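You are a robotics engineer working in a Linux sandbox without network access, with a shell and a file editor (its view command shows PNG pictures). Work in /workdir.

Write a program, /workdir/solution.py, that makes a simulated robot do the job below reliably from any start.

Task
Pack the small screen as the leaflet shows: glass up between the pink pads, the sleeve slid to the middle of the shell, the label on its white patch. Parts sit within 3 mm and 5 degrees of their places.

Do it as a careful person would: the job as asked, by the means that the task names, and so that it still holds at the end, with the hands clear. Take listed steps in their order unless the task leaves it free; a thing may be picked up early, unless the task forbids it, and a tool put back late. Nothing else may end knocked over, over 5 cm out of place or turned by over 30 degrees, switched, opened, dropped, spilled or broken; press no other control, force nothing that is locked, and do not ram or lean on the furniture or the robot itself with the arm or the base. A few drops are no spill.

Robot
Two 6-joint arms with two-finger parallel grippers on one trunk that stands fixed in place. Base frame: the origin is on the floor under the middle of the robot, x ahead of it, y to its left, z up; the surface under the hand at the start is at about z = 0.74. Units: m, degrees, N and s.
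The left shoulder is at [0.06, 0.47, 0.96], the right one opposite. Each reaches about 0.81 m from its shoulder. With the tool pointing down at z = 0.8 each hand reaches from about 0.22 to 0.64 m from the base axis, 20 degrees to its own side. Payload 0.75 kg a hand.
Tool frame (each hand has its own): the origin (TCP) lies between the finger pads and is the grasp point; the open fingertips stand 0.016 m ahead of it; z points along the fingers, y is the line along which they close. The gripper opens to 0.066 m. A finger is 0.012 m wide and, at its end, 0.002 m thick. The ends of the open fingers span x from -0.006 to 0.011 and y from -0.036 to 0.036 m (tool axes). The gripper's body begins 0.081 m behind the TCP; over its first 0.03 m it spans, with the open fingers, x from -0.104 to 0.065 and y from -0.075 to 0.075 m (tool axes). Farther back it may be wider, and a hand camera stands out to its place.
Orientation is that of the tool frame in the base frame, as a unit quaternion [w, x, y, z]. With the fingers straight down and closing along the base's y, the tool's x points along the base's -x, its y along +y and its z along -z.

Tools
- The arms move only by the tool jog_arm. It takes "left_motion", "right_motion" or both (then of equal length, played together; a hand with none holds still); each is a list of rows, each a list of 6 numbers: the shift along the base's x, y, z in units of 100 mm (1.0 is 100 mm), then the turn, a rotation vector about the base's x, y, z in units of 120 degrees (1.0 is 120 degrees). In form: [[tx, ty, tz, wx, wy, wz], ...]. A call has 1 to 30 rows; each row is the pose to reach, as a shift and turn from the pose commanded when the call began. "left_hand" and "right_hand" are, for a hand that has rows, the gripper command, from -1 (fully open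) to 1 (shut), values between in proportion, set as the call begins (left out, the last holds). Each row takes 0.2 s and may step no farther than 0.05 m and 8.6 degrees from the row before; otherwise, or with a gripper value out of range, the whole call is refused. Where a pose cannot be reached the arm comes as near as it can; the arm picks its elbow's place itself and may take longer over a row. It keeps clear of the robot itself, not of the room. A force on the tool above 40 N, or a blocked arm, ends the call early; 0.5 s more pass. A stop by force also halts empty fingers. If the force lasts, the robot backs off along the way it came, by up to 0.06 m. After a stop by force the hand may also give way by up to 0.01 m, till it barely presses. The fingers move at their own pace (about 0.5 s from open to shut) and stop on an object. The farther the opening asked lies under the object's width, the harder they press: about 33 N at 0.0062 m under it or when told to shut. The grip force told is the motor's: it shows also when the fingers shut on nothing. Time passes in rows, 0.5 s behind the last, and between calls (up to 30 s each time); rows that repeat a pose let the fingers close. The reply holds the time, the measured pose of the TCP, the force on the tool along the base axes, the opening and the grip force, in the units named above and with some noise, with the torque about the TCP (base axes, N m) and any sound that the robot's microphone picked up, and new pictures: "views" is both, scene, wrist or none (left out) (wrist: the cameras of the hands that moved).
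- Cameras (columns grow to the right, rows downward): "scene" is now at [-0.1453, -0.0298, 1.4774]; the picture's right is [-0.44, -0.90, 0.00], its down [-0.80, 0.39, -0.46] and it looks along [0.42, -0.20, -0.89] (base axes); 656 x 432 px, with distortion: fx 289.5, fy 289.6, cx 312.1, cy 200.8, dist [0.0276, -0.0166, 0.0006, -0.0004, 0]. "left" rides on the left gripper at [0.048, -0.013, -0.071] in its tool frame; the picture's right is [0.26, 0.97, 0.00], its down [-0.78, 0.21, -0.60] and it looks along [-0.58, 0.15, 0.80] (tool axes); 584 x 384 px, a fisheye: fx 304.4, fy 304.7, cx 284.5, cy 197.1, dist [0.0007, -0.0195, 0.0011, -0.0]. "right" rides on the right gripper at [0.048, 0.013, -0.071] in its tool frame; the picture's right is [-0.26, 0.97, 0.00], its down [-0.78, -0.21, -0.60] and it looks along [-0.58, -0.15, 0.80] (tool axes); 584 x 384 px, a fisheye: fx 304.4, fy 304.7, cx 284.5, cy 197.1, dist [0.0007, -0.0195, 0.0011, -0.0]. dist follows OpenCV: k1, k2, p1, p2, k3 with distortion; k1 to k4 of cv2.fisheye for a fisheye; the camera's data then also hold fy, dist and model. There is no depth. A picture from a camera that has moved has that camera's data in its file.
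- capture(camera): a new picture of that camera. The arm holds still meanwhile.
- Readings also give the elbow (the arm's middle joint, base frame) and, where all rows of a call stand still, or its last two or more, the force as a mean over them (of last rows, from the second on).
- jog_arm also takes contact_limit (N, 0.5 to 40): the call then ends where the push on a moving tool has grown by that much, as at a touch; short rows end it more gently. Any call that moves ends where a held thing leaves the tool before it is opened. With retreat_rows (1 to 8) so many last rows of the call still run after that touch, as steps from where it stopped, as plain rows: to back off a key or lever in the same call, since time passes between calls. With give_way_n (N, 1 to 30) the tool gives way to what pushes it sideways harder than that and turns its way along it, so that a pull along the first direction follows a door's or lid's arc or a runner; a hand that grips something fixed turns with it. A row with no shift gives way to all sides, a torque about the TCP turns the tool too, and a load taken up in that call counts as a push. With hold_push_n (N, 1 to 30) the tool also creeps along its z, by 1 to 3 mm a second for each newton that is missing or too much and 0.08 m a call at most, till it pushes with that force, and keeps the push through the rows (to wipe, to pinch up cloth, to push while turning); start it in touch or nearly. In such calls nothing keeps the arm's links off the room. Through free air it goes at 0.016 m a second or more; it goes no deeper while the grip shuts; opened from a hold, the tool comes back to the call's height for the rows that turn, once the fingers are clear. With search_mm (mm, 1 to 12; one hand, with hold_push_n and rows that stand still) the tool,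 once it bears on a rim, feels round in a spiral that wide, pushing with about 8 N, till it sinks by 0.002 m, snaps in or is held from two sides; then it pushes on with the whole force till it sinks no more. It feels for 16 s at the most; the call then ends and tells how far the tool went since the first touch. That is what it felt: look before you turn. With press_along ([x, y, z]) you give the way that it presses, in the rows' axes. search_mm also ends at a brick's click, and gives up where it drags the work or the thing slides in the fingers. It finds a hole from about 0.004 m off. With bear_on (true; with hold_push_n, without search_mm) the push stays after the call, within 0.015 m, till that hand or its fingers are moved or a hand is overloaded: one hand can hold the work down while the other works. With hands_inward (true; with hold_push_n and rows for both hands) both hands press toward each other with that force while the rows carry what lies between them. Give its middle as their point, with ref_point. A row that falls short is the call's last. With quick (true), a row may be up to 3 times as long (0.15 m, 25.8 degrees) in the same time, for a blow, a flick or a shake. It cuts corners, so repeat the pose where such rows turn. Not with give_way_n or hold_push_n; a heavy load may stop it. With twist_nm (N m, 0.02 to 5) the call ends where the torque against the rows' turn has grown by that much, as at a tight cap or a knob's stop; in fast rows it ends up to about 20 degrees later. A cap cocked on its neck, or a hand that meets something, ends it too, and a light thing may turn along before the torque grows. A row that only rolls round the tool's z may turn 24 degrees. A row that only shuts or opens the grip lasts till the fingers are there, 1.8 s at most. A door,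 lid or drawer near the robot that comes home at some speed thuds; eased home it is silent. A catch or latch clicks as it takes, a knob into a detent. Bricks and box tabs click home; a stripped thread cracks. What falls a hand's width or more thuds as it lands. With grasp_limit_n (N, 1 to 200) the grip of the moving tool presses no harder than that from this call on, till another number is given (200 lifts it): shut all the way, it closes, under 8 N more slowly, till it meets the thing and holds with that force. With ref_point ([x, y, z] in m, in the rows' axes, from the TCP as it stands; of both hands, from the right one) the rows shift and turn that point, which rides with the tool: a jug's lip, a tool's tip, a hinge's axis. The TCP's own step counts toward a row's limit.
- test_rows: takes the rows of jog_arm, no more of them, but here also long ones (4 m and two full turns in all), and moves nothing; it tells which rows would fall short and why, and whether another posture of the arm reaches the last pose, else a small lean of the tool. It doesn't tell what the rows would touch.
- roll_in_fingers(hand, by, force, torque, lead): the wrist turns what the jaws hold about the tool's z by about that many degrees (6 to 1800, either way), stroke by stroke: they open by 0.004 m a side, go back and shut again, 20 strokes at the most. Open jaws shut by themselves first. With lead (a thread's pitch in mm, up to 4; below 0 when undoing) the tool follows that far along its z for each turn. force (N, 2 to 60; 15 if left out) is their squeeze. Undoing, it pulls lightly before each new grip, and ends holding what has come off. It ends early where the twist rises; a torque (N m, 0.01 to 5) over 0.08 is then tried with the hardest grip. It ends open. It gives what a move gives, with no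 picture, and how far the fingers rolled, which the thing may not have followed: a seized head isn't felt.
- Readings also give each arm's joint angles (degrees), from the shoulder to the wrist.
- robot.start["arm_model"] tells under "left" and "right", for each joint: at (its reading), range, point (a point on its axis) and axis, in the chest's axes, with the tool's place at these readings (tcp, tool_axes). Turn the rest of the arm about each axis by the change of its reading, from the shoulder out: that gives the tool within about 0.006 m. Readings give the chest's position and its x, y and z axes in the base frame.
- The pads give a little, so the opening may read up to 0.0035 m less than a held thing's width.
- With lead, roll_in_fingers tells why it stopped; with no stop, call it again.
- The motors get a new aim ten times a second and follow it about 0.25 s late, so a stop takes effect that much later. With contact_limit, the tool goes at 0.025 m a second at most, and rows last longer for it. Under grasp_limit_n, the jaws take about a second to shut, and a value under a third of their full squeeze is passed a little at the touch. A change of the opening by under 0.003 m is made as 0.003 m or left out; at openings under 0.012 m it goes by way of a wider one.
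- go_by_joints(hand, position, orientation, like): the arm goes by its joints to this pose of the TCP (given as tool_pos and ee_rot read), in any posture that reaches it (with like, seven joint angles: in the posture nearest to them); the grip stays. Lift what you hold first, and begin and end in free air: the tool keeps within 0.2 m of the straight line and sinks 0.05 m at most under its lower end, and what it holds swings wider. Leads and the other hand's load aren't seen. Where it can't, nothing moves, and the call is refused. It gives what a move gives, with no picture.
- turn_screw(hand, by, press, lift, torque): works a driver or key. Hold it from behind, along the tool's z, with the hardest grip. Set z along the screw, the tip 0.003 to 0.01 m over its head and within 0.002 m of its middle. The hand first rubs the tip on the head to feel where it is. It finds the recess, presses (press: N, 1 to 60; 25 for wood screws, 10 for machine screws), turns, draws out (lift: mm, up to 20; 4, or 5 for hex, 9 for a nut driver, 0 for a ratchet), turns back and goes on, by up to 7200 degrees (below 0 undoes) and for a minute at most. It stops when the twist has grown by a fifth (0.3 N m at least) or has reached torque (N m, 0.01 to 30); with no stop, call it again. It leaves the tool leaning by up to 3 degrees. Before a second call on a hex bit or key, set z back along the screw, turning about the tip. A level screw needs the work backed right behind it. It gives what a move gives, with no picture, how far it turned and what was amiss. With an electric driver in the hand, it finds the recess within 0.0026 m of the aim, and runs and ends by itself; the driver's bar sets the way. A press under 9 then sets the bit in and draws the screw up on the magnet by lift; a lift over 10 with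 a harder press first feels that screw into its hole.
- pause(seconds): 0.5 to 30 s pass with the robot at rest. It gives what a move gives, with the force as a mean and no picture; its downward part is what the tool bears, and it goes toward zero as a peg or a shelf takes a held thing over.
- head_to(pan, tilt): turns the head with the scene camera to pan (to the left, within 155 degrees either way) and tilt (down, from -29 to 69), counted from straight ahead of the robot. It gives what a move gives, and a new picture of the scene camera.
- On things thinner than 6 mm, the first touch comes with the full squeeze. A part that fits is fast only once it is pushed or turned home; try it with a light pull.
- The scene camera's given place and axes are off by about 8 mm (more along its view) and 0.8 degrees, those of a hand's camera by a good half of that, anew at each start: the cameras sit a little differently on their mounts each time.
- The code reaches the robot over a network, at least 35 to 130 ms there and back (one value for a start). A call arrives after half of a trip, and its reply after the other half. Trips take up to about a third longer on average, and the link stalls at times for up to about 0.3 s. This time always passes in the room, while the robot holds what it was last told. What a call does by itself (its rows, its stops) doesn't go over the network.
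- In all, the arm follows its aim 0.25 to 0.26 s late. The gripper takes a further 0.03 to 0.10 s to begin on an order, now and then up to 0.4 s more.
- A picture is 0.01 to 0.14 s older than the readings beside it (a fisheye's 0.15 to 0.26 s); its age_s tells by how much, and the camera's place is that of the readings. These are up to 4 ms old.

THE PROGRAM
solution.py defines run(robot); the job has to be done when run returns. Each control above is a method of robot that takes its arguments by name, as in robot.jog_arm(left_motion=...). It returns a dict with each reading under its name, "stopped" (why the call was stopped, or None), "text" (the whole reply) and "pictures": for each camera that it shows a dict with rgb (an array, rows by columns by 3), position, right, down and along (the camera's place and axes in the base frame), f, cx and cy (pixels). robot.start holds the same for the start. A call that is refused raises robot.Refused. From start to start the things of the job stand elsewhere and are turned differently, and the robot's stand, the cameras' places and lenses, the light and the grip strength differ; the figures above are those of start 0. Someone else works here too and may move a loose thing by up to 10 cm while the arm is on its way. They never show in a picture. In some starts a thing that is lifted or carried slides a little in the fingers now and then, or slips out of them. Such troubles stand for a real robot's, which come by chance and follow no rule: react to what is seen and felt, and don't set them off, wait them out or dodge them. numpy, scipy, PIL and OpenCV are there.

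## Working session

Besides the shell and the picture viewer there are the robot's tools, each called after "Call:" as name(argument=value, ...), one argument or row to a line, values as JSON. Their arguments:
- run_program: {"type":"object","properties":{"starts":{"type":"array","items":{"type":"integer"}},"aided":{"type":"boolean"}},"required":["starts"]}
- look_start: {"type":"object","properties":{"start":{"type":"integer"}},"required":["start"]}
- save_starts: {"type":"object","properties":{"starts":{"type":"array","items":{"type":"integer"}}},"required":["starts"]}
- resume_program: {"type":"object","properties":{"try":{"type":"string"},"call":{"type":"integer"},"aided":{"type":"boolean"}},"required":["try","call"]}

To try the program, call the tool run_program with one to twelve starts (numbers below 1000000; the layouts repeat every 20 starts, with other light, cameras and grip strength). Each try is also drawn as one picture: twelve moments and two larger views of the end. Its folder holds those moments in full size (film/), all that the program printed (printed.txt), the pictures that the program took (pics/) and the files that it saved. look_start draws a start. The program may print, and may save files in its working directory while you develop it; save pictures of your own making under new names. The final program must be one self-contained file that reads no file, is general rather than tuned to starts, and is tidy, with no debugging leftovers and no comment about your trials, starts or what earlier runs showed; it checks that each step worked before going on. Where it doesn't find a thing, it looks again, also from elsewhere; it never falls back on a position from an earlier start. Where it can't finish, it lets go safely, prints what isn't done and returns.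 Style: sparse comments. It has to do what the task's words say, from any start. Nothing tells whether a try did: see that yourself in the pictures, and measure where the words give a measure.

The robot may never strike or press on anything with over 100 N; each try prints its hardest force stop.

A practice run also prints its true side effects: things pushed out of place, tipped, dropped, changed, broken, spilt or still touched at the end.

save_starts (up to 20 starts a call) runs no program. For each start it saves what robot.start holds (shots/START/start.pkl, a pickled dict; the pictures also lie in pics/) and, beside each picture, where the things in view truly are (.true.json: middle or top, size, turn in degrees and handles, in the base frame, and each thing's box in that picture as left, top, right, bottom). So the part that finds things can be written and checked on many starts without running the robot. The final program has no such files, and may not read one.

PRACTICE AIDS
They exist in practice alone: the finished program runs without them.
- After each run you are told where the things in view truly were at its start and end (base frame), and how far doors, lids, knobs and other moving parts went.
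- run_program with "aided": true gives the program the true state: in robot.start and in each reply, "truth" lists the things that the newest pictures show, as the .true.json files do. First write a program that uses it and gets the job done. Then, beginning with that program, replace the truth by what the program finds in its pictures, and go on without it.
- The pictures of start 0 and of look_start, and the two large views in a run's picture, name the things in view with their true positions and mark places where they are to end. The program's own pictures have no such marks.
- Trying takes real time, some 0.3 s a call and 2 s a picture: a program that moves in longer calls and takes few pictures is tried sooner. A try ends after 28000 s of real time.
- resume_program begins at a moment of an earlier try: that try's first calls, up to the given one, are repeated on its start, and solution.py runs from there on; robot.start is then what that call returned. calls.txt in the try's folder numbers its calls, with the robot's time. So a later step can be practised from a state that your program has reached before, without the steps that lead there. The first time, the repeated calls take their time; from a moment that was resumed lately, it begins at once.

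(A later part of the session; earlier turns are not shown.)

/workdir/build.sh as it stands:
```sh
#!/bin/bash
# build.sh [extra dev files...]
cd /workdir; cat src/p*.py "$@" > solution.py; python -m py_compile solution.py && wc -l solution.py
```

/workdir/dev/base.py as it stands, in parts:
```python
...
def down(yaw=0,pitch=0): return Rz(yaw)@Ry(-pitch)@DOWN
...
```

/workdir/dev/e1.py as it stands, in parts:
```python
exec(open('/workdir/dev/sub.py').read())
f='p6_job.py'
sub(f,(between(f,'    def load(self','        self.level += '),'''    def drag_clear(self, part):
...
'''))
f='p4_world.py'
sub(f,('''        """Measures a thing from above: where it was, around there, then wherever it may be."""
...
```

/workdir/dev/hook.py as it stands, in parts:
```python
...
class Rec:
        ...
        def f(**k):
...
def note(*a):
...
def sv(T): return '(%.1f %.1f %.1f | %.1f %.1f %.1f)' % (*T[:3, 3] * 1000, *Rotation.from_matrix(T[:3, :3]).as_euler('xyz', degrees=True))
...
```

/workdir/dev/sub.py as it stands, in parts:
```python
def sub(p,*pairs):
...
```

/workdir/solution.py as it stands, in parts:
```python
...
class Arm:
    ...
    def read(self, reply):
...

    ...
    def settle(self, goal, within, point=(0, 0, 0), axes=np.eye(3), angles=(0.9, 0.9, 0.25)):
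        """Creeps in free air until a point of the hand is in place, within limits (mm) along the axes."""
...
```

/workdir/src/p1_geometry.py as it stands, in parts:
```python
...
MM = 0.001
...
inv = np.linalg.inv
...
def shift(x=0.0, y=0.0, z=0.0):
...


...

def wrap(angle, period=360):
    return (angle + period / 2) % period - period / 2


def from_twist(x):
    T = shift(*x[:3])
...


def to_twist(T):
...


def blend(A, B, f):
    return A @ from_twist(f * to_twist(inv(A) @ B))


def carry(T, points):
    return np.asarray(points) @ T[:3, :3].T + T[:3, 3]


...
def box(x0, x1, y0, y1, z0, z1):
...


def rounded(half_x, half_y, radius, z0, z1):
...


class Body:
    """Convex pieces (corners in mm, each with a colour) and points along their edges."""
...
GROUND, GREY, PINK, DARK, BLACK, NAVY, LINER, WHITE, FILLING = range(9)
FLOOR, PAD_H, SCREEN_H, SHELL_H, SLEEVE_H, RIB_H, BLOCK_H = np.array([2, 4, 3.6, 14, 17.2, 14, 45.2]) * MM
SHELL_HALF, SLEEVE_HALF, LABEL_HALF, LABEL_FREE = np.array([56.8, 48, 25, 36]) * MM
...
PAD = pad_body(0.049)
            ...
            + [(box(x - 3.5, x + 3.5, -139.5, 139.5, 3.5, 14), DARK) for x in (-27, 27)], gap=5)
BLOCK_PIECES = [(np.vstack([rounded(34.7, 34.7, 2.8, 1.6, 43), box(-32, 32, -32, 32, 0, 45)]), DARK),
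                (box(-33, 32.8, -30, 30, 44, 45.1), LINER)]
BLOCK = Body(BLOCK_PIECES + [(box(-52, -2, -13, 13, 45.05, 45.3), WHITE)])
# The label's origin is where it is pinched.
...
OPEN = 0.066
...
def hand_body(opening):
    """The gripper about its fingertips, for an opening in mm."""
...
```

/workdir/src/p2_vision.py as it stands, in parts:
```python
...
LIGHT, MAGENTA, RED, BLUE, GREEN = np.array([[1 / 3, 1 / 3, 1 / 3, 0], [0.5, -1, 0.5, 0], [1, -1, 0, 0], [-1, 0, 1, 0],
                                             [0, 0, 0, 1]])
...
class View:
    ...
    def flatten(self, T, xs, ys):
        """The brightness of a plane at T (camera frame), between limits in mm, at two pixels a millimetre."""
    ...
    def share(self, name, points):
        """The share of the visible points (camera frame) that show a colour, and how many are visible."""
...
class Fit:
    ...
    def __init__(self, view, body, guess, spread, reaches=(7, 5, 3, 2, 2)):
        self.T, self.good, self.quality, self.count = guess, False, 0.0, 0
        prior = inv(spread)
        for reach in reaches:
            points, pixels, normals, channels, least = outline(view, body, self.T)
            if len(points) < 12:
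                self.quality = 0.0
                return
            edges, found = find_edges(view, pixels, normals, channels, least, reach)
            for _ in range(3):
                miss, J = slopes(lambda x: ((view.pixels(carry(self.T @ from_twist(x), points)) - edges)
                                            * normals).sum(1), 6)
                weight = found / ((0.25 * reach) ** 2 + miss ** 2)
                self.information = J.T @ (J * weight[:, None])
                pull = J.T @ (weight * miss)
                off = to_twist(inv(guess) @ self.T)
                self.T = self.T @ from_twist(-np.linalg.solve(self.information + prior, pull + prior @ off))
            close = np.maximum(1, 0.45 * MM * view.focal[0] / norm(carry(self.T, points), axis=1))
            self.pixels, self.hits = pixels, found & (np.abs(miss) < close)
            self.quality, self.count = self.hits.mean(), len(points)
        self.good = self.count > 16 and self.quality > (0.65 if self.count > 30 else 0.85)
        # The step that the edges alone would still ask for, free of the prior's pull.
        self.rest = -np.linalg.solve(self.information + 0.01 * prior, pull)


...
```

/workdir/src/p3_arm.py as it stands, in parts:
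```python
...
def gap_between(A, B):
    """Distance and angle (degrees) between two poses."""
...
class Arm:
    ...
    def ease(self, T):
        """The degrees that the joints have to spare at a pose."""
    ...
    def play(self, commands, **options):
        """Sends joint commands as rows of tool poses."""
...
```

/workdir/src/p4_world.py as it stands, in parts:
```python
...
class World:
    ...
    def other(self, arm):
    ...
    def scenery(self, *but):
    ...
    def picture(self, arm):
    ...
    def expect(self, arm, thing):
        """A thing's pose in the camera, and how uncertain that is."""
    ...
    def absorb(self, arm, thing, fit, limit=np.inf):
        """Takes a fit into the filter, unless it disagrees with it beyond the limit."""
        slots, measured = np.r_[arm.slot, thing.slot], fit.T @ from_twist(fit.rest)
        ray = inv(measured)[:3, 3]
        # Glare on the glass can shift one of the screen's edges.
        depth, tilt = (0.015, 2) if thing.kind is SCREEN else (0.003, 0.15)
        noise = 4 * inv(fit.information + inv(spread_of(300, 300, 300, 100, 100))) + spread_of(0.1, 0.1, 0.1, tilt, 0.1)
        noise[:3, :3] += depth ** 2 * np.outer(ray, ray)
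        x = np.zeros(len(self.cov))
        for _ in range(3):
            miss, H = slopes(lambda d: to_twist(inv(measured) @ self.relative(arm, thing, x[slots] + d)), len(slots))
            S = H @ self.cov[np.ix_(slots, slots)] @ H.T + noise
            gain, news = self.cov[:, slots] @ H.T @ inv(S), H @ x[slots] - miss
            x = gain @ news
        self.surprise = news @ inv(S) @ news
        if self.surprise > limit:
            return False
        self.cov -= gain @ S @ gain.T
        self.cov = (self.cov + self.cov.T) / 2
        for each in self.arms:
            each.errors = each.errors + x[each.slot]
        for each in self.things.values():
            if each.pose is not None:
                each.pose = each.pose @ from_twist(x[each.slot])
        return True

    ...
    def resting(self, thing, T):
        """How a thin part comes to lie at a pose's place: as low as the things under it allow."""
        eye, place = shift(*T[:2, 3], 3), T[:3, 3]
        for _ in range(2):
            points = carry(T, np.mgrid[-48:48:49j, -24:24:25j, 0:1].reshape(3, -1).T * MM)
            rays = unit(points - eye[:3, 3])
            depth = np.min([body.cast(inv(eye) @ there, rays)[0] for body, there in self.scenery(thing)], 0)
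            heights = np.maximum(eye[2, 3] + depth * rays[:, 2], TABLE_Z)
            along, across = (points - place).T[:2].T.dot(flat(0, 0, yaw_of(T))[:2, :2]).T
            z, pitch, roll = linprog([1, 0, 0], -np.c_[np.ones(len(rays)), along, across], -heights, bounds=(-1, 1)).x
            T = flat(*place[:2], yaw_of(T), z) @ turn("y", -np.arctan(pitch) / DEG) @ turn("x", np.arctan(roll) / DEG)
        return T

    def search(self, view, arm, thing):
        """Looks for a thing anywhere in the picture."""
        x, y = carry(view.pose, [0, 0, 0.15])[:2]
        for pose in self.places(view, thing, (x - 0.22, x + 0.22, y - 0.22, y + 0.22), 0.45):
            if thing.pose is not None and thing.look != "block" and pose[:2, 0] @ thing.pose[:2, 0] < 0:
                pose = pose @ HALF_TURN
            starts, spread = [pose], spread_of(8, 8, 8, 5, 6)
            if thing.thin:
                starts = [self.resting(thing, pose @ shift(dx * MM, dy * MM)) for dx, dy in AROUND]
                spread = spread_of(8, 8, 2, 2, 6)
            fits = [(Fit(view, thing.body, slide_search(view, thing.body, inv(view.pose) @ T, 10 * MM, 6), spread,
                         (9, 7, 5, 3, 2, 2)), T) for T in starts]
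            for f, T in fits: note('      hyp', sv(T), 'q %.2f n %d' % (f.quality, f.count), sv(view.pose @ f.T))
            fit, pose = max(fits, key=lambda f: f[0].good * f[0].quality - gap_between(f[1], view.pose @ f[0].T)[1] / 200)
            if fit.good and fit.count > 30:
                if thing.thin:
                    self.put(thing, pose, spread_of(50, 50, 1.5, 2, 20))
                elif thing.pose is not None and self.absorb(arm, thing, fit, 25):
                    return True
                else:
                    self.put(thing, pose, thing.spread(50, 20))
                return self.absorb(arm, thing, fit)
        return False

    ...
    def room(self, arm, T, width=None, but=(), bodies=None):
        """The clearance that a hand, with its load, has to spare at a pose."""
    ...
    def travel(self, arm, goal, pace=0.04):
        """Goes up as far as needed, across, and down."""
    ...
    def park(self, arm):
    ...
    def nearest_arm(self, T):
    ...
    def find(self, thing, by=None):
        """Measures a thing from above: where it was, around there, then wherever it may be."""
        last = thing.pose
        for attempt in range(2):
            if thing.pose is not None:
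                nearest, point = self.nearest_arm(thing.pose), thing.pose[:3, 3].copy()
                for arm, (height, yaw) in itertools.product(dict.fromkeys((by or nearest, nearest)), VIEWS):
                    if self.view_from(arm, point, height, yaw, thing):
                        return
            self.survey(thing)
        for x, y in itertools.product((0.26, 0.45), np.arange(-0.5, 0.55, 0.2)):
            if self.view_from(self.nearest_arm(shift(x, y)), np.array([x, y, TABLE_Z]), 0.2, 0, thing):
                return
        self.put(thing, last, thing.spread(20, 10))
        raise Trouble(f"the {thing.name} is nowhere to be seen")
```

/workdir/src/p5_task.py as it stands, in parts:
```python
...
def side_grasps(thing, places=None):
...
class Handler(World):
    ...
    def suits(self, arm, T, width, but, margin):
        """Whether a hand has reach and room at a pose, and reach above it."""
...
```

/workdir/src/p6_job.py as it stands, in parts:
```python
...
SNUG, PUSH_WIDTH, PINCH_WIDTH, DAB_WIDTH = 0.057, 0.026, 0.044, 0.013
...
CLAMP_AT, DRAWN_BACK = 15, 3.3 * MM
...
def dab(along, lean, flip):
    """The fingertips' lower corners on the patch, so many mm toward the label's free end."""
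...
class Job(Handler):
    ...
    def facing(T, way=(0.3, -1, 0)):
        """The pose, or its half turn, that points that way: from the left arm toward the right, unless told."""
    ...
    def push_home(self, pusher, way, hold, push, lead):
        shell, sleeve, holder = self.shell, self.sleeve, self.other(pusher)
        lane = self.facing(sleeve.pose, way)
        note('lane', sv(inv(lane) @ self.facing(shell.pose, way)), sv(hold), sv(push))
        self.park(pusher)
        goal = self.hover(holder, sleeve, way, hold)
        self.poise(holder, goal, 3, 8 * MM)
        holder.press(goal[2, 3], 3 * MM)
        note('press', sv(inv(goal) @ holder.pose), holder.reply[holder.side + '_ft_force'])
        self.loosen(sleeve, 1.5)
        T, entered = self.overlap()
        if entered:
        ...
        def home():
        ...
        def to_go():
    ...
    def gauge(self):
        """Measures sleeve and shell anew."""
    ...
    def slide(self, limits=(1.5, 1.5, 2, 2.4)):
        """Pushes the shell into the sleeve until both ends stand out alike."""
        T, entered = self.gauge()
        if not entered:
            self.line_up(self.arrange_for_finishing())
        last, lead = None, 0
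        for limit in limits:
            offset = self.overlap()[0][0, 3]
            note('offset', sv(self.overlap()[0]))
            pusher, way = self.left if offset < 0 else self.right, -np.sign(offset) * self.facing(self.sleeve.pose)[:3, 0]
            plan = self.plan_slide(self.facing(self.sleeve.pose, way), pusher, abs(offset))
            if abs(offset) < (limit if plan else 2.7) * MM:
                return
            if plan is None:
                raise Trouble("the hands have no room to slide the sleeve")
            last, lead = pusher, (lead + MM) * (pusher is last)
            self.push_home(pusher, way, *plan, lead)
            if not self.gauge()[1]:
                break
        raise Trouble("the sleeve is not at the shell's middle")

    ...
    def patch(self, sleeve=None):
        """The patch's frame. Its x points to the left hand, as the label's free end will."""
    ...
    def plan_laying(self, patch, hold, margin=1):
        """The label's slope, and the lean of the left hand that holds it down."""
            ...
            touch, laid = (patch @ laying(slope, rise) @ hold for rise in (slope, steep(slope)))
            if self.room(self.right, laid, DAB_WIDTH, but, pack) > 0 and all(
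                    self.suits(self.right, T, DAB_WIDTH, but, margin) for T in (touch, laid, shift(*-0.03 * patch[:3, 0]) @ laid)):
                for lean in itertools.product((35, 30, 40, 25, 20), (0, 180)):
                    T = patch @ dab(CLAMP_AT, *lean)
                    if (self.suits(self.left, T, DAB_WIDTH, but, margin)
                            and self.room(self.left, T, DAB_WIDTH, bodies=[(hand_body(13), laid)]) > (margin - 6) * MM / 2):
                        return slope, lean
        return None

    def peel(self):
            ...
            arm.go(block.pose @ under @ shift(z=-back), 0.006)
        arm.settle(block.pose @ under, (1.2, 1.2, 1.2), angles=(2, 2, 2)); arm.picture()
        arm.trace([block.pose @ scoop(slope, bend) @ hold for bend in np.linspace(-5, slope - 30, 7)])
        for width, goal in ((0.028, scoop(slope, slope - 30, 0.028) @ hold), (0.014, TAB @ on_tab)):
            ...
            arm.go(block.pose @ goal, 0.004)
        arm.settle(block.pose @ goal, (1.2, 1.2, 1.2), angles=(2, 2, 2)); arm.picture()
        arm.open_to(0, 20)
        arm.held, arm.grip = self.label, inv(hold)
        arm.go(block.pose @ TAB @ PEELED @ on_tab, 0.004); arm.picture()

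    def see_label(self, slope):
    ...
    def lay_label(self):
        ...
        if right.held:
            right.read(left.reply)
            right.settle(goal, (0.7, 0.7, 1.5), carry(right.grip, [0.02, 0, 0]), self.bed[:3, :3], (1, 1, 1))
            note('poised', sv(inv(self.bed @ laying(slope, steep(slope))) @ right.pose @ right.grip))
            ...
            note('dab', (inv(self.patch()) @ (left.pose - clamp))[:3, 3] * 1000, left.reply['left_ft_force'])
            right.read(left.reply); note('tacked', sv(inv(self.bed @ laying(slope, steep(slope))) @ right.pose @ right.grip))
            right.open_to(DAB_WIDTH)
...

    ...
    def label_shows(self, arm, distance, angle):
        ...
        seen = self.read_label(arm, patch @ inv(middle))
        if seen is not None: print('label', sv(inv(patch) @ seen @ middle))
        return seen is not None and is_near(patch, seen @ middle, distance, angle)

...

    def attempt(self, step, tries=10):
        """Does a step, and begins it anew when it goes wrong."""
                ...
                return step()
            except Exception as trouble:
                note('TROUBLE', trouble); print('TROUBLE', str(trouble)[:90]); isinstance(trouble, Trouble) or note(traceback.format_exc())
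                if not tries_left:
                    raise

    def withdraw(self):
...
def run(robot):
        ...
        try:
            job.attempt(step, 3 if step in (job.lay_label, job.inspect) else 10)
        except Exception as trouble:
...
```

```bash
cd /workdir; cp -r src dev/src_066; cat dev/sub.py; cat > /tmp/e.py <<'EOF'
exec(open('/workdir/dev/sub.py').read())
sub('p1_geometry.py',
('''def wrap(angle, period=360):
    return (angle + period / 2) % period - period / 2


''',''),
('''def blend(A, B, f):
    return A @ from_twist(f * to_twist(inv(A) @ B))


''',''),
('''BLOCK_PIECES = [(np.vstack([rounded(34.7, 34.7, 2.8, 1.6, 43), box(-32, 32, -32, 32, 0, 45)]), DARK),
                (box(-33, 32.8, -30, 30, 44, 45.1), LINER)]
BLOCK = Body(BLOCK_PIECES + [(box(-52, -2, -13, 13, 45.05, 45.3), WHITE)])''',
'''BLOCK = Body([(np.vstack([rounded(34.7, 34.7, 2.8, 1.6, 43), box(-32, 32, -32, 32, 0, 45)]), DARK),
              (box(-33, 32.8, -30, 30, 44, 45.1), LINER), (box(-52, -2, -13, 13, 45.05, 45.3), WHITE)])'''),
('''FLOOR, PAD_H, SCREEN_H, SHELL_H, SLEEVE_H, RIB_H, BLOCK_H = np.array([2, 4, 3.6, 14, 17.2, 14, 45.2]) * MM''',
'''FLOOR, PAD_H, SCREEN_H, SHELL_H, SLEEVE_H, BLOCK_H = np.array([2, 4, 3.6, 14, 17.2, 45.2]) * MM'''))
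sub('p2_vision.py',
('''            self.pixels, self.hits = pixels, found & (np.abs(miss) < close)
            self.quality, self.count = self.hits.mean(), len(points)
''','''            self.pixels, self.hits = pixels, found & (np.abs(miss) < close)  #dev
            self.quality, self.count = (found & (np.abs(miss) < close)).mean(), len(points)
'''))
sub('p4_world.py',
('''        self.surprise = news @ inv(S) @ news
        if self.surprise > limit:''','''        self.surprise = news @ inv(S) @ news  #dev
        if news @ inv(S) @ news > limit:'''),
('''sv(view.pose @ f.T))
''','''sv(view.pose @ f.T))  #dev
'''))
sub('p6_job.py',
('''        lane = self.facing(sleeve.pose, way)
        note('lane', sv(inv(lane) @ self.facing(shell.pose, way)), sv(hold), sv(push))''',
'''        note('lane', sv(inv(self.facing(sleeve.pose, way)) @ self.facing(shell.pose, way)), sv(hold), sv(push))'''),
('''        arm.settle(block.pose @ under, (1.2, 1.2, 1.2), angles=(2, 2, 2)); arm.picture()''','''        arm.settle(block.pose @ under, (1.2, 1.2, 1.2), angles=(2, 2, 2))
        arm.picture()  #dev'''),
('''        arm.settle(block.pose @ goal, (1.2, 1.2, 1.2), angles=(2, 2, 2)); arm.picture()''','''        arm.settle(block.pose @ goal, (1.2, 1.2, 1.2), angles=(2, 2, 2))
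        arm.picture()  #dev'''),
('''PEELED @ on_tab, 0.004); arm.picture()''','''PEELED @ on_tab, 0.004)
        arm.picture()  #dev'''),
('''            right.read(left.reply); note('tacked', ''','''            right.read(left.reply)
            note('tacked', '''),
('''print('label', sv(inv(patch) @ seen @ middle))''','''print('label', sv(inv(patch) @ seen @ middle))  #dev'''),
('''            except Exception as trouble:
                note('TROUBLE', trouble); print('TROUBLE', str(trouble)[:90]); isinstance(trouble, Trouble) or note(traceback.format_exc())
                if not tries_left:
                    raise''','''            except Exception as trouble:
                note('TROUBLE', trouble); isinstance(trouble, Trouble) or note(traceback.format_exc())
                if not tries_left:
                    raise
                print(f"Trying again, since {trouble}.")'''),
('''    def attempt(self, step, tries=10):''','''    def attempt(self, step, tries):'''),
('''(job.lay_label, job.inspect) else 10)''','''(job.lay_label, job.inspect) else 15)'''),
)
EOF
python /tmp/e.py
cat > final.sh <<'EOF'
#!/bin/bash
cd /workdir; cat src/p*.py | grep -v '^ *note(\|#dev$' > solution.py; python -m py_compile solution.py && wc -l solution.py
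python -m pyflakes solution.py 2>/dev/null; awk 'length>120{print FILENAME": "FNR": "length}' solution.py | tr '\n' ' '
EOF
chmod +x final.sh; ./final.sh; grep -n "wrap(\|blend(\|RIB_H\|note(\|sv(" solution.py dev/y*.py dev/res.py dev/hook.py | grep -v "note(\|sv(" | head
```

```text
def sub(p,*pairs):
    p='/workdir/src/'+p; s=open(p).read()
    for a,b in pairs:
        assert a in s,(p,a)
        s=s.replace(a,b)
    open(p,'w').write(s)
def between(p,a,b):
    s=open('/workdir/src/'+p).read(); i=s.index(a); return s[i:s.index(b,i)]
1816 solution.py
solution.py: 209: 121 solution.py: 714: 123 solution.py: 915: 122 solution.py: 999: 121 solution.py: 1105: 123 solution.py: 1296: 122 solution.py: 1342: 126 solution.py: 1391: 123 solution.py: 1508: 124 solution.py: 1562: 122 solution.py: 1604: 131 solution.py: 1608: 124 solution.py: 1641: 132 solution.py: 1656: 125 solution.py: 1718: 121 
```

```bash
cd /workdir; awk 'length>120{print FNR": "$0}' solution.py; python - <<'EOF'
import ast,re
s=open('/workdir/solution.py').read()
t=ast.parse(s)
names=[n.name for n in ast.walk(t) if isinstance(n,(ast.FunctionDef,ast.ClassDef))]
for n in t.body:
    if isinstance(n,ast.Assign):
        names+=[x.id for tg in n.targets for x in ast.walk(tg) if isinstance(x,ast.Name)]
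print('unused', [n for n in names if len(re.findall(r'\b'+n+r'\b',s))<2])
for f in ast.walk(t):
    if isinstance(f,ast.FunctionDef):
        st={x.id for x in ast.walk(f) if isinstance(x,ast.Name) and isinstance(x.ctx,ast.Store)}|{a.arg for a in f.args.args}
        ld={x.id for x in ast.walk(f) if isinstance(x,ast.Name) and isinstance(x.ctx,ast.Load)}
        if st-ld-{'_','self'}: print(f.name, st-ld-{'_','self'})
EOF
```

```text
209:          (WHITE, DARK): (LIGHT, 25), (LINER, DARK): (LIGHT, 25), (WHITE, GROUND): (LIGHT, 15), (WHITE, LINER): (BLUE, 9)}
714:         self.play([command] * (3 if force > 20 else 1), grasp_limit_n=force, **{self.side + "_hand": 1 - 2 * width / OPEN})
915:             fit, pose = max(fits, key=lambda f: f[0].good * f[0].quality - gap_between(f[1], view.pose @ f[0].T)[1] / 200)
999:             if path and all(self.room(arm, T) > 3 * MM and arm.ease(T) > -4 for T in [ends[0], *map(arm.pose_at, path)]):
1105:         for arm, grasp in itertools.product(arms or sorted(self.arms, key=lambda a: a is not self.nearest_arm(thing.pose)),
1296:         """Whether the sleeve can be slid on and labelled. It lies to the shell's right for side 1, to its left for -1."""
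1342:         return self.last_view.share("pink" if part.kind is PAD else "dark", carry(self.expect(arm, self.shell)[0], inside))[0]
1391:         """Lays a part that is hard to get at on the bare table. If it leans, the hand leans less, for the table's sake."""
1508:         sleeve.pose, shell.pose = home() @ inv(lane) @ sleeve.pose, home() @ shift(-min(to_go(), abs(T[0, 3])), 0, 0.6 * MM)
1562:             pusher, way = self.left if offset < 0 else self.right, -np.sign(offset) * self.facing(self.sleeve.pose)[:3, 0]
1604:                     self.suits(self.right, T, DAB_WIDTH, but, margin) for T in (touch, laid, shift(*-0.03 * patch[:3, 0]) @ laid)):
1608:                             and self.room(self.left, T, DAB_WIDTH, bodies=[(hand_body(13), laid)]) > (margin - 6) * MM / 2):
1641:             if right.ease(there @ inv(right.grip)) < 0 or self.room(right, there @ inv(right.grip), bodies=self.scenery()) < 5 * MM:
1656:                     right.grip, self.lettering = inv(right.pose) @ view.pose @ fit.T, view.flatten(fit.T, (6, 35), (-12, 12))
1718:         """The right hand sets the free end down steeply, so that it still slides, and lets go once the left holds it."""
unused ['run']
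find {'attempt'}
slide {'T'}
```

```bash
cd /workdir; cat > /tmp/e.py <<'EOF'
exec(open('/workdir/dev/sub.py').read())
sub('p2_vision.py',
('''(WHITE, GROUND): (LIGHT, 15), (WHITE, LINER): (BLUE, 9)}''','''(WHITE, GROUND): (LIGHT, 15),
         (WHITE, LINER): (BLUE, 9)}'''))
sub('p3_arm.py',
('''        self.play([command] * (3 if force > 20 else 1), grasp_limit_n=force, **{self.side + "_hand": 1 - 2 * width / OPEN})''',
'''        grip = {self.side + "_hand": 1 - 2 * width / OPEN}
        self.play([command] * (3 if force > 20 else 1), grasp_limit_n=force, **grip)'''))
sub('p4_world.py',
('''            fit, pose = max(fits, key=lambda f: f[0].good * f[0].quality - gap_between(f[1], view.pose @ f[0].T)[1] / 200)''',
'''            merits = [fit.good * fit.quality - gap_between(T, view.pose @ fit.T)[1] / 200 for fit, T in fits]
            fit, pose = fits[np.argmax(merits)]'''),
('''            if path and all(self.room(arm, T) > 3 * MM and arm.ease(T) > -4 for T in [ends[0], *map(arm.pose_at, path)]):''',
'''            if path and all(self.room(arm, T) > 3 * MM and arm.ease(T) > -4
                            for T in [ends[0], *map(arm.pose_at, path)]):'''),
('''        for attempt in range(2):
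            if thing.pose is not None:''','''        for _ in range(2):
            if thing.pose is not None:'''))
sub('p5_task.py',
('''        for arm, grasp in itertools.product(arms or sorted(self.arms, key=lambda a: a is not self.nearest_arm(thing.pose)),
                                            side_grasps(thing)):''','''        nearest = self.nearest_arm(thing.pose)
        for arm, grasp in itertools.product(arms or (nearest, self.other(nearest)), side_grasps(thing)):'''))
sub('p6_job.py',
('''"""Whether the sleeve can be slid on and labelled. It lies to the shell's right for side 1, to its left for -1."""''',
'''"""Whether the sleeve can be slid on and labelled, from the shell's right (side 1) or left (side -1)."""'''),
('''        return self.last_view.share("pink" if part.kind is PAD else "dark", carry(self.expect(arm, self.shell)[0], inside))[0]''',
'''        colour = "pink" if part.kind is PAD else "dark"
        return self.last_view.share(colour, carry(self.expect(arm, self.shell)[0], inside))[0]'''),
('''"""Lays a part that is hard to get at on the bare table. If it leans, the hand leans less, for the table's sake."""''',
'''"""Lays a part that is hard to get at on the bare table. The hand leans less than it, to clear the table."""'''),
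('''        sleeve.pose, shell.pose = home() @ inv(lane) @ sleeve.pose, home() @ shift(-min(to_go(), abs(T[0, 3])), 0, 0.6 * MM)''',
'''        sleeve.pose = home() @ inv(lane) @ sleeve.pose
        shell.pose = home() @ shift(-min(to_go(), abs(T[0, 3])), 0, 0.6 * MM)'''),
('''            pusher, way = self.left if offset < 0 else self.right, -np.sign(offset) * self.facing(self.sleeve.pose)[:3, 0]''',
'''            pusher = self.left if offset < 0 else self.right
            way = -np.sign(offset) * self.facing(self.sleeve.pose)[:3, 0]'''),
('''        T, entered = self.gauge()
        if not entered:
            self.line_up''','''        if not self.gauge()[1]:
            self.line_up'''),
('''            if self.room(self.right, laid, DAB_WIDTH, but, pack) > 0 and all(
                    self.suits(self.right, T, DAB_WIDTH, but, margin) for T in (touch, laid, shift(*-0.03 * patch[:3, 0]) @ laid)):
                for lean in itertools.product((35, 30, 40, 25, 20), (0, 180)):
                    T = patch @ dab(CLAMP_AT, *lean)
                    if (self.suits(self.left, T, DAB_WIDTH, but, margin)
                            and self.room(self.left, T, DAB_WIDTH, bodies=[(hand_body(13), laid)]) > (margin - 6) * MM / 2):
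                        return slope, lean''','''            poses, beside = (touch, laid, shift(*-0.03 * patch[:3, 0]) @ laid), [(hand_body(13), laid)]
            if (self.room(self.right, laid, DAB_WIDTH, but, pack) > 0
                    and all(self.suits(self.right, T, DAB_WIDTH, but, margin) for T in poses)):
                for lean in itertools.product((35, 30, 40, 25, 20), (0, 180)):
                    T = patch @ dab(CLAMP_AT, *lean)
                    if (self.suits(self.left, T, DAB_WIDTH, but, margin)
                            and self.room(self.left, T, DAB_WIDTH, bodies=beside) > (margin - 6) * MM / 2):
                        return slope, lean'''),
('''            if right.ease(there @ inv(right.grip)) < 0 or self.room(right, there @ inv(right.grip), bodies=self.scenery()) < 5 * MM:
                continue
            self.park(left)
            self.travel(right, there @ inv(right.grip), 0.025)''','''            showing = there @ inv(right.grip)
            if right.ease(showing) < 0 or self.room(right, showing, bodies=self.scenery()) < 5 * MM:
                continue
            self.park(left)
            self.travel(right, showing, 0.025)'''),
('''                    right.grip, self.lettering = inv(right.pose) @ view.pose @ fit.T, view.flatten(fit.T, (6, 35), (-12, 12))''',
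'''                    right.grip = inv(right.pose) @ view.pose @ fit.T
                    self.lettering = view.flatten(fit.T, (6, 35), (-12, 12))'''),
('''"""The right hand sets the free end down steeply, so that it still slides, and lets go once the left holds it."""''',
'''"""The right hand sets the free end down steeply, where it still slides; the left one holds it down."""'''),
)
EOF
python /tmp/e.py; ./final.sh
```

```text
1825 solution.py
```

Call:
run_program(
  starts=[56,57,58,59,64,66],
)

```text
start 56: the program ran to its end; ended at 1156 s after 686 calls; force stops 0; side effects: none; picture: runs/067_start56/film.png
truly, at the start (base frame, m): moulded screen shell middle [0.486, -0.048, 0.747], turned 8.0 degrees; foam pad middle [0.382, 0.127, 0.756], turned -5.0 degrees; small phone screen middle [0.39, 0.221, 0.756], turned -5.0 degrees; foam pad middle [0.399, 0.316, 0.756], turned -5.0 degrees; card sleeve middle [0.358, -0.089, 0.749], turned 97.0 degrees; sleeve label middle [0.349, -0.391, 0.785], turned -21.0 degrees; ribbed pad rest middle [0.39, 0.221, 0.747], turned -95.0 degrees; label block middle [0.374, -0.4, 0.762], turned -111.0 degrees; sleeve leaflet middle [0.688, -0.028, 0.873], turned -82.0 degrees
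truly, at the end (base frame, m): moulded screen shell middle [0.267, -0.148, 0.748], turned -89.0 degrees; foam pad middle [0.267, -0.148, 0.752], turned -89.0 degrees; card sleeve middle [0.267, -0.148, 0.749], turned -88.0 degrees; sleeve label middle [0.266, -0.15, 0.757], turned 91.0 degrees; label block middle [0.374, -0.4, 0.762], turned -111.0 degrees; ribbed pad rest middle [0.39, 0.221, 0.747], turned -95.0 degrees
Trying again, since the left arm was stopped: out of reach.
Trying again, since the left arm was stopped: stopped in row 1 (left hand): the held thing left the tool; the commanded pose is now the measured one.
Trying again, since the left arm was stopped: stopped in row 1 (left hand): the held thing left the tool; the commanded pose is now the measured one.

start 57: the program ran to its end; ended at 912 s after 556 calls; force stops 0; side effects: none; picture: runs/067_start57/film.png
truly, at the start (base frame, m): moulded screen shell middle [0.413, -0.087, 0.747], turned 123.0 degrees; foam pad middle [0.44, 0.131, 0.756], turned 10.0 degrees; small phone screen middle [0.424, 0.225, 0.756], turned 10.0 degrees; foam pad middle [0.408, 0.318, 0.756], turned 10.0 degrees; card sleeve middle [0.448, -0.25, 0.749], turned -35.0 degrees; sleeve label middle [0.341, -0.405, 0.785], turned -5.0 degrees; ribbed pad rest middle [0.424, 0.225, 0.747], turned -80.0 degrees; label block middle [0.368, -0.407, 0.762], turned -95.0 degrees; sleeve leaflet middle [0.701, -0.045, 0.873], turned -83.0 degrees
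truly, at the end (base frame, m): moulded screen shell middle [0.347, -0.087, 0.748], turned -63.0 degrees; foam pad middle [0.347, -0.086, 0.752], turned -63.0 degrees; card sleeve middle [0.348, -0.088, 0.749], turned 118.0 degrees; sleeve label middle [0.35, -0.09, 0.757], turned 118.0 degrees; label block middle [0.368, -0.407, 0.762], turned -95.0 degrees; ribbed pad rest middle [0.424, 0.224, 0.747], turned -80.0 degrees
Trying again, since the left arm was stopped: stopped in row 8 (left hand): the held thing left the tool; the commanded pose is now the measured one.
Trying again, since the hands have no room to slide the sleeve.
Trying again, since the hands have no room to slide the sleeve.
Trying again, since the hands have no room to slide the sleeve.
Trying again, since the hands have no room to slide the sleeve.
Trying again, since the hands have no room to slide the sleeve.

start 58: the program ran to its end; ended at 693 s after 432 calls; force stops 0; side effects: none; picture: runs/067_start58/film.png
truly, at the start (base frame, m): moulded screen shell middle [0.29, -0.047, 0.747], turned -152.0 degrees; foam pad middle [0.271, 0.159, 0.756], turned 4.0 degrees; small phone screen middle [0.263, 0.254, 0.756], turned 4.0 degrees; foam pad middle [0.256, 0.349, 0.756], turned 4.0 degrees; card sleeve middle [0.42, -0.169, 0.749], turned -108.0 degrees; sleeve label middle [0.322, -0.331, 0.785], turned 37.0 degrees; label block middle [0.344, -0.315, 0.762], turned -53.0 degrees; ribbed pad rest middle [0.263, 0.254, 0.747], turned -86.0 degrees; sleeve leaflet middle [0.621, 0.047, 0.873], turned -92.0 degrees
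truly, at the end (base frame, m): moulded screen shell middle [0.353, -0.109, 0.748], turned 116.0 degrees; foam pad middle [0.352, -0.109, 0.752], turned -64.0 degrees; card sleeve middle [0.352, -0.108, 0.749], turned 116.0 degrees; sleeve label middle [0.352, -0.11, 0.757], turned 116.0 degrees; label block middle [0.344, -0.315, 0.762], turned -53.0 degrees; ribbed pad rest middle [0.263, 0.254, 0.747], turned -86.0 degrees; sealed ampelvo carton middle [0.717, 0.485, 0.791], turned -93.0 degrees

start 59: the program ran to its end; ended at 972 s after 577 calls; force stops 0; side effects: none; picture: runs/067_start59/film.png
truly, at the start (base frame, m): moulded screen shell middle [0.398, -0.197, 0.747], turned -68.0 degrees; foam pad middle [0.394, 0.013, 0.756], turned 2.0 degrees; small phone screen middle [0.39, 0.108, 0.756], turned 2.0 degrees; foam pad middle [0.387, 0.203, 0.756], turned 2.0 degrees; card sleeve middle [0.352, -0.386, 0.749], turned 76.0 degrees; sleeve label middle [0.45, -0.479, 0.785], turned 1.0 degrees; ribbed pad rest middle [0.39, 0.108, 0.747], turned -88.0 degrees; label block middle [0.477, -0.478, 0.762], turned -89.0 degrees; sleeve leaflet middle [0.669, -0.079, 0.873], turned -80.0 degrees
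truly, at the end (base frame, m): moulded screen shell middle [0.262, -0.024, 0.748], turned 87.0 degrees; card sleeve middle [0.262, -0.025, 0.749], turned -93.0 degrees; sleeve label middle [0.45, -0.479, 0.785], turned 1.0 degrees; label block middle [0.477, -0.478, 0.762], turned -89.0 degrees; ribbed pad rest middle [0.39, 0.108, 0.747], turned -88.0 degrees
Trying again, since the left arm was stopped: out of reach.
Trying again, since the right arm has no free way.
Trying again, since the right arm has no free way.
Trying again, since the right arm has no free way.
Trying again, since the right arm has no free way.
Trying again, since the right arm has no free way.
Trying again, since the right arm has no free way.
Trying again, since the right arm has no free way.
Trying again, since the right arm has no free way.
Trying again, since the right arm has no free way.
Trying again, since the right arm has no free way.
Trying again, since the right arm has no free way.
Trying again, since the right arm has no free way.
Trying again, since the right arm has no free way.
Trying again, since the right arm has no free way.
Stopped: the right arm has no free way. Not done: bringing the label to its patch, laying the label down, pressing the label on, checking the sleeve, checking the label.

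start 64: the program ran to its end; ended at 714 s after 468 calls; force stops 0; side effects: none; picture: runs/067_start64/film.png
truly, at the start (base frame, m): moulded screen shell middle [0.437, -0.071, 0.747], turned -48.0 degrees; foam pad middle [0.436, 0.07, 0.756], turned 12.0 degrees; small phone screen middle [0.416, 0.162, 0.756], turned 12.0 degrees; foam pad middle [0.395, 0.255, 0.756], turned 12.0 degrees; card sleeve middle [0.284, -0.12, 0.749], turned -118.0 degrees; sleeve label middle [0.31, -0.373, 0.785], turned -10.0 degrees; ribbed pad rest middle [0.416, 0.162, 0.747], turned -78.0 degrees; label block middle [0.337, -0.378, 0.762], turned -100.0 degrees; sleeve leaflet middle [0.672, -0.158, 0.873], turned -77.0 degrees
truly, at the end (base frame, m): moulded screen shell middle [0.358, -0.065, 0.748], turned 120.0 degrees; foam pad middle [0.358, -0.065, 0.752], turned -60.0 degrees; card sleeve middle [0.359, -0.065, 0.749], turned 120.0 degrees; sleeve label middle [0.361, -0.065, 0.757], turned 120.0 degrees; label block middle [0.337, -0.377, 0.762], turned -100.0 degrees; ribbed pad rest middle [0.416, 0.162, 0.747], turned -78.0 degrees

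start 66: the program ran to its end; ended at 900 s after 560 calls; force stops 0; side effects: none; picture: runs/067_start66/film.png
truly, at the start (base frame, m): moulded screen shell middle [0.348, -0.098, 0.747], turned 144.0 degrees; foam pad middle [0.326, 0.077, 0.756], turned -14.0 degrees; small phone screen middle [0.349, 0.17, 0.756], turned -14.0 degrees; foam pad middle [0.372, 0.262, 0.756], turned -14.0 degrees; card sleeve middle [0.454, -0.276, 0.749], turned -82.0 degrees; sleeve label middle [0.307, -0.394, 0.785], turned 1.0 degrees; ribbed pad rest middle [0.349, 0.17, 0.747], turned -104.0 degrees; label block middle [0.334, -0.393, 0.762], turned -89.0 degrees; sleeve leaflet middle [0.614, -0.058, 0.873], turned -92.0 degrees
truly, at the end (base frame, m): moulded screen shell middle [0.345, -0.182, 0.748], turned -66.0 degrees; foam pad middle [0.344, -0.181, 0.752], turned 114.0 degrees; card sleeve middle [0.345, -0.182, 0.749], turned 114.0 degrees; sleeve label middle [0.346, -0.184, 0.757], turned 115.0 degrees; label block middle [0.336, -0.394, 0.762], turned -89.0 degrees; ribbed pad rest middle [0.349, 0.17, 0.747], turned -104.0 degrees
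Trying again, since the left arm was stopped: stopped in row 14 (left hand): the held thing left the tool; the commanded pose is now the measured one.
Trying again, since the second pad has slipped.
```

```bash
cd /workdir; cp solution.py dev/final_067.py; ls runs/067_start59 runs/067_start59/pics | head -30; tail -30 runs/067_start59/calls.txt | cut -c1-200; cat dev/n.sh dev/res.py
```

```text
runs/067_start59:
calls.txt
film
film.png
pics
printed.txt
solution.py

runs/067_start59/pics:
000_left.json
000_left.png
000_right.json
000_right.png
000_scene.json
000_scene.png
008_left.json
008_left.png
012_left.json
012_left.png
015_left.json
015_left.png
020_right.json
020_right.png
023_right.json
023_right.png
027_right.json
027_right.png
028_scene.json
028_scene.png
034_left.json
548 917.7 s jog_arm
549 919.3 s jog_arm
550 921.8 s jog_arm
551 926.5 s jog_arm
552 927.6 s jog_arm
553 928.8 s pause
554 928.9 s capture
555 933.9 s jog_arm
556 935.0 s jog_arm
557 937.5 s jog_arm
558 938.6 s pause
559 938.8 s capture
560 940.4 s jog_arm
561 941.8 s jog_arm
562 944.2 s jog_arm
563 949.0 s jog_arm
564 950.1 s jog_arm
565 951.2 s pause
566 951.4 s capture
567 956.2 s jog_arm
568 957.2 s jog_arm
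569 959.7 s jog_arm
570 960.9 s pause
571 961.0 s capture
572 962.6 s jog_arm
573 964.2 s jog_arm
574 966.1 s jog_arm
575 967.4 s jog_arm
576 969.2 s jog_arm
577 971.7 s jog_arm
#!/bin/bash
# n.sh run a b : notes between calls a and b, compact
awk -v a=${2:-0} -v b=${3:-99999} '{n=substr($1,2)+0; if ($1 ~ /^\[/) p=(n>=a && n<=b); if (p) print}' /workdir/runs/$1/notes.txt | grep -vE '^\[[0-9]*\] look.* ok | rest  |open . 66' | sed -E 's/ +/ /g; s/ dq .*//' | cut -c1-135
# res.py RUN CALL codefile : builds solution.py that goes on from the world state at that call (a look)
import sys,pickle,base64,zlib,glob,os,subprocess
d=glob.glob('/workdir/runs/'+sys.argv[1])[0]; call=int(sys.argv[2])
if os.path.exists(d+'/snaps.pkl'):
    S=pickle.load(open(d+'/snaps.pkl','rb')); assert call in S,sorted(S); blob=S[call]
else:
    from replay import *
    G,loc=replay(sys.argv[1],call+1); h=open('/workdir/dev/hook.py').read(); exec(h[h.index('def snapshot'):h.index('SNAPS={}')],G); blob=G['snapshot'](loc['run']['w'])
open('/workdir/dev/xr.py','w').write('''

import base64,zlib,pickle
CALL0=%d
STATE=pickle.loads(zlib.decompress(base64.b64decode(%r)))
def restore(robot):
    def init(s,robot,side): s.trunk_gap=0.011; vars(s).update(STATE['arms'][side]); s.robot=robot
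    Arm.__init__=init; w=Job(robot); T=list(w.things.values())
    for t,d in zip(T,STATE['things']): vars(t).update(d)
    vars(w).update(STATE['rest']); w.last_view=None; w.parts=[T[i] for i in STATE['parts']]
    w.fixed=list(zip((TRUNK,LEAFLET),STATE['fixed'])); w.shell.body=shell_body(w.level)
    for a in w.arms:
        if a.held: a.held=[t for t in T if t.name==a.held][0]
    return w
'''%(call,base64.b64encode(zlib.compress(blob)))+open('/workdir/dev/'+sys.argv[3]).read())
print(subprocess.run('./build.sh dev/xr.py dev/hook.py',shell=True,cwd='/workdir',capture_output=True,text=True).stdout)
```

View /workdir/runs/067_start59/film.png

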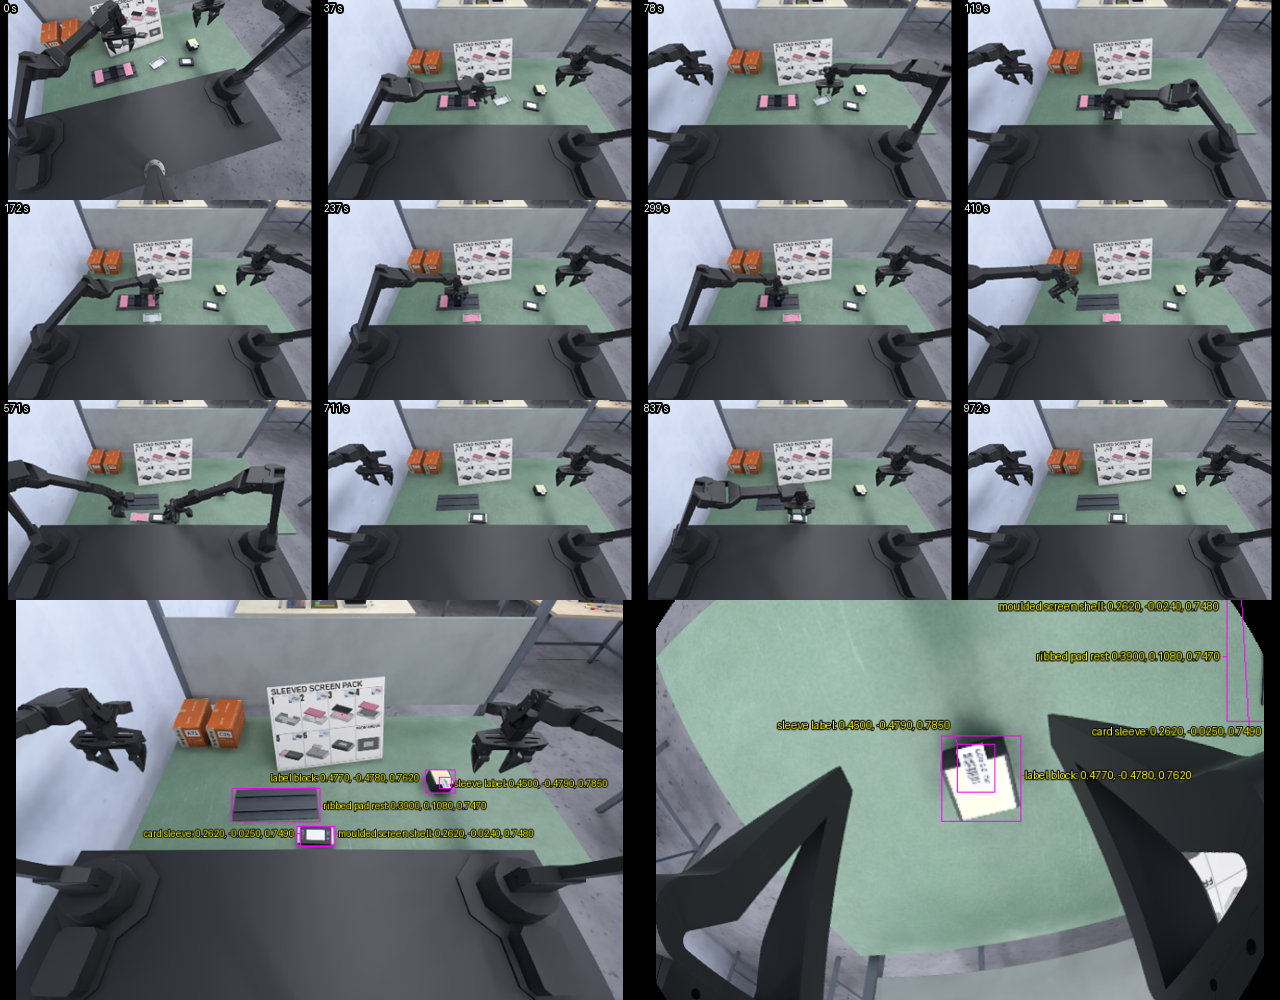

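```bash
cd /workdir; ./build.sh dev/hook.py
```

```text
1943 solution.py
```

Call:
run_program(
  starts=[57,59],
)

```text
start 57: the program ran to its end; ended at 780 s after 506 calls; force stops 0; side effects: none; picture: runs/068_start57/film.png
truly, at the start (base frame, m): moulded screen shell middle [0.413, -0.087, 0.747], turned 123.0 degrees; foam pad middle [0.44, 0.131, 0.756], turned 10.0 degrees; small phone screen middle [0.424, 0.225, 0.756], turned 10.0 degrees; foam pad middle [0.408, 0.318, 0.756], turned 10.0 degrees; card sleeve middle [0.448, -0.25, 0.749], turned -35.0 degrees; sleeve label middle [0.341, -0.405, 0.785], turned -5.0 degrees; ribbed pad rest middle [0.424, 0.225, 0.747], turned -80.0 degrees; label block middle [0.368, -0.407, 0.762], turned -95.0 degrees; sleeve leaflet middle [0.701, -0.045, 0.873], turned -83.0 degrees
truly, at the end (base frame, m): moulded screen shell middle [0.344, -0.086, 0.748], turned -64.0 degrees; foam pad middle [0.343, -0.085, 0.752], turned -64.0 degrees; card sleeve middle [0.344, -0.085, 0.749], turned 117.0 degrees; sleeve label middle [0.345, -0.086, 0.757], turned 117.0 degrees; label block middle [0.368, -0.407, 0.762], turned -95.0 degrees; ribbed pad rest middle [0.424, 0.225, 0.747], turned -80.0 degrees
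Trying again, since the left arm was stopped: stopped in row 7 (left hand): the held thing left the tool; the commanded pose is now the measured one.
label (-2.0 -0.7 -0.0 | 0.0 0.0 1.0)
label (-2.0 -0.7 0.0 | 0.0 0.0 1.0)

start 59: the program ran to its end; ended at 1084 s after 531 calls; force stops 0; side effects: none; picture: runs/068_start59/film.png
truly, at the start (base frame, m): moulded screen shell middle [0.398, -0.197, 0.747], turned -68.0 degrees; foam pad middle [0.394, 0.013, 0.756], turned 2.0 degrees; small phone screen middle [0.39, 0.108, 0.756], turned 2.0 degrees; foam pad middle [0.387, 0.203, 0.756], turned 2.0 degrees; card sleeve middle [0.352, -0.386, 0.749], turned 76.0 degrees; sleeve label middle [0.45, -0.479, 0.785], turned 1.0 degrees; ribbed pad rest middle [0.39, 0.108, 0.747], turned -88.0 degrees; label block middle [0.477, -0.478, 0.762], turned -89.0 degrees; sleeve leaflet middle [0.669, -0.079, 0.873], turned -80.0 degrees
truly, at the end (base frame, m): moulded screen shell middle [0.286, -0.069, 0.747], turned 112.0 degrees; foam pad middle [0.285, -0.069, 0.744], turned 112.0 degrees; small phone screen middle [0.286, -0.069, 0.748], turned 112.0 degrees; foam pad middle [0.22, 0.197, 0.742], turned 92.0 degrees; card sleeve middle [0.352, -0.386, 0.749], turned 76.0 degrees; sleeve label middle [0.45, -0.479, 0.785], turned 1.0 degrees; label block middle [0.477, -0.478, 0.762], turned -89.0 degrees; ribbed pad rest middle [0.39, 0.108, 0.747], turned -88.0 degrees
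Trying again, since the left arm was stopped: out of reach.
Trying again, since the left arm was stopped: out of reach.
Trying again, since the second pad is not where it was.
Trying again, since no hand can bring the second pad to the shell.
Trying again, since no hand can bring the second pad to the shell.
Trying again, since no hand can bring the second pad to the shell.
Trying again, since no hand can bring the second pad to the shell.
Trying again, since no hand can bring the second pad to the shell.
Trying again, since no hand can bring the second pad to the shell.
Trying again, since no hand can bring the second pad to the shell.
Trying again, since no hand can bring the second pad to the shell.
Trying again, since no hand can bring the second pad to the shell.
Trying again, since no hand can bring the second pad to the shell.
Trying again, since no hand can bring the second pad to the shell.
Trying again, since no hand can bring the second pad to the shell.
Trying again, since no hand can bring the second pad to the shell.
Stopped: no hand can bring the second pad to the shell. Not done: laying the second pad in, sliding the sleeve on, bringing the label to its patch, laying the label down, pressing the label on, checking the sleeve, checking the label.
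```

```bash
cd /workdir/dev; grep -n "TROUBLE\|plan \|aside\|seat " ../runs/068_start59/notes.txt | cut -c1-170 | head -40
```

```text
58:[92] plan left (-3.0 0.0 -2.5 | 180.0 0.0 180.0) (4.4 127.9 14.1 | -0.0 0.1 89.0)
94:[141] seat first pad share 1.00 1.00/12 1.00/12 1.00/12 1.00/12 1.00/12 1.00/12
109:[148] plan left (-3.0 0.0 -2.5 | 180.0 0.0 180.0) (-87.8 130.7 13.8 | -0.0 0.1 88.5)
121:[167] TROUBLE the left arm was stopped: out of reach
136:[187] plan left (-3.0 0.0 -2.5 | 180.0 0.0 180.0) (-85.9 132.8 13.6 | 0.1 0.5 88.5)
147:[207] TROUBLE the left arm was stopped: out of reach
162:[226] aside left 0.5 (-3.0 0.0 1.8 | 180.0 0.0 180.0) (-84.5 133.6 13.4 | 0.5 0.4 88.5) screen
181:[251] plan right (3.0 -0.0 1.8 | 180.0 20.0 -0.0) (-138.1 9.4 -0.2 | 0.6 -0.1 -2.3)
215:[305] seat screen share 0.99 1.00/12 1.00/12 1.00/12 1.00/12 1.00/12 1.00/12
230:[314] aside left 0.5 (-3.0 0.0 -2.5 | 180.0 0.0 180.0) (-185.1 133.2 14.3 | -0.2 0.4 88.7) second pad
251:[338] plan right (-3.0 0.0 1.8 | 180.0 20.0 180.0) (-138.7 10.9 -0.4 | 0.9 0.1 178.4)
263:[348] TROUBLE the second pad is not where it was
294:[395] TROUBLE no hand can bring the second pad to the shell
307:[406] TROUBLE no hand can bring the second pad to the shell
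320:[416] TROUBLE no hand can bring the second pad to the shell
333:[426] TROUBLE no hand can bring the second pad to the shell
346:[436] TROUBLE no hand can bring the second pad to the shell
359:[446] TROUBLE no hand can bring the second pad to the shell
372:[456] TROUBLE no hand can bring the second pad to the shell
385:[466] TROUBLE no hand can bring the second pad to the shell
398:[476] TROUBLE no hand can bring the second pad to the shell
411:[486] TROUBLE no hand can bring the second pad to the shell
424:[496] TROUBLE no hand can bring the second pad to the shell
437:[506] TROUBLE no hand can bring the second pad to the shell
450:[516] TROUBLE no hand can bring the second pad to the shell
463:[526] TROUBLE no hand can bring the second pad to the shell
```

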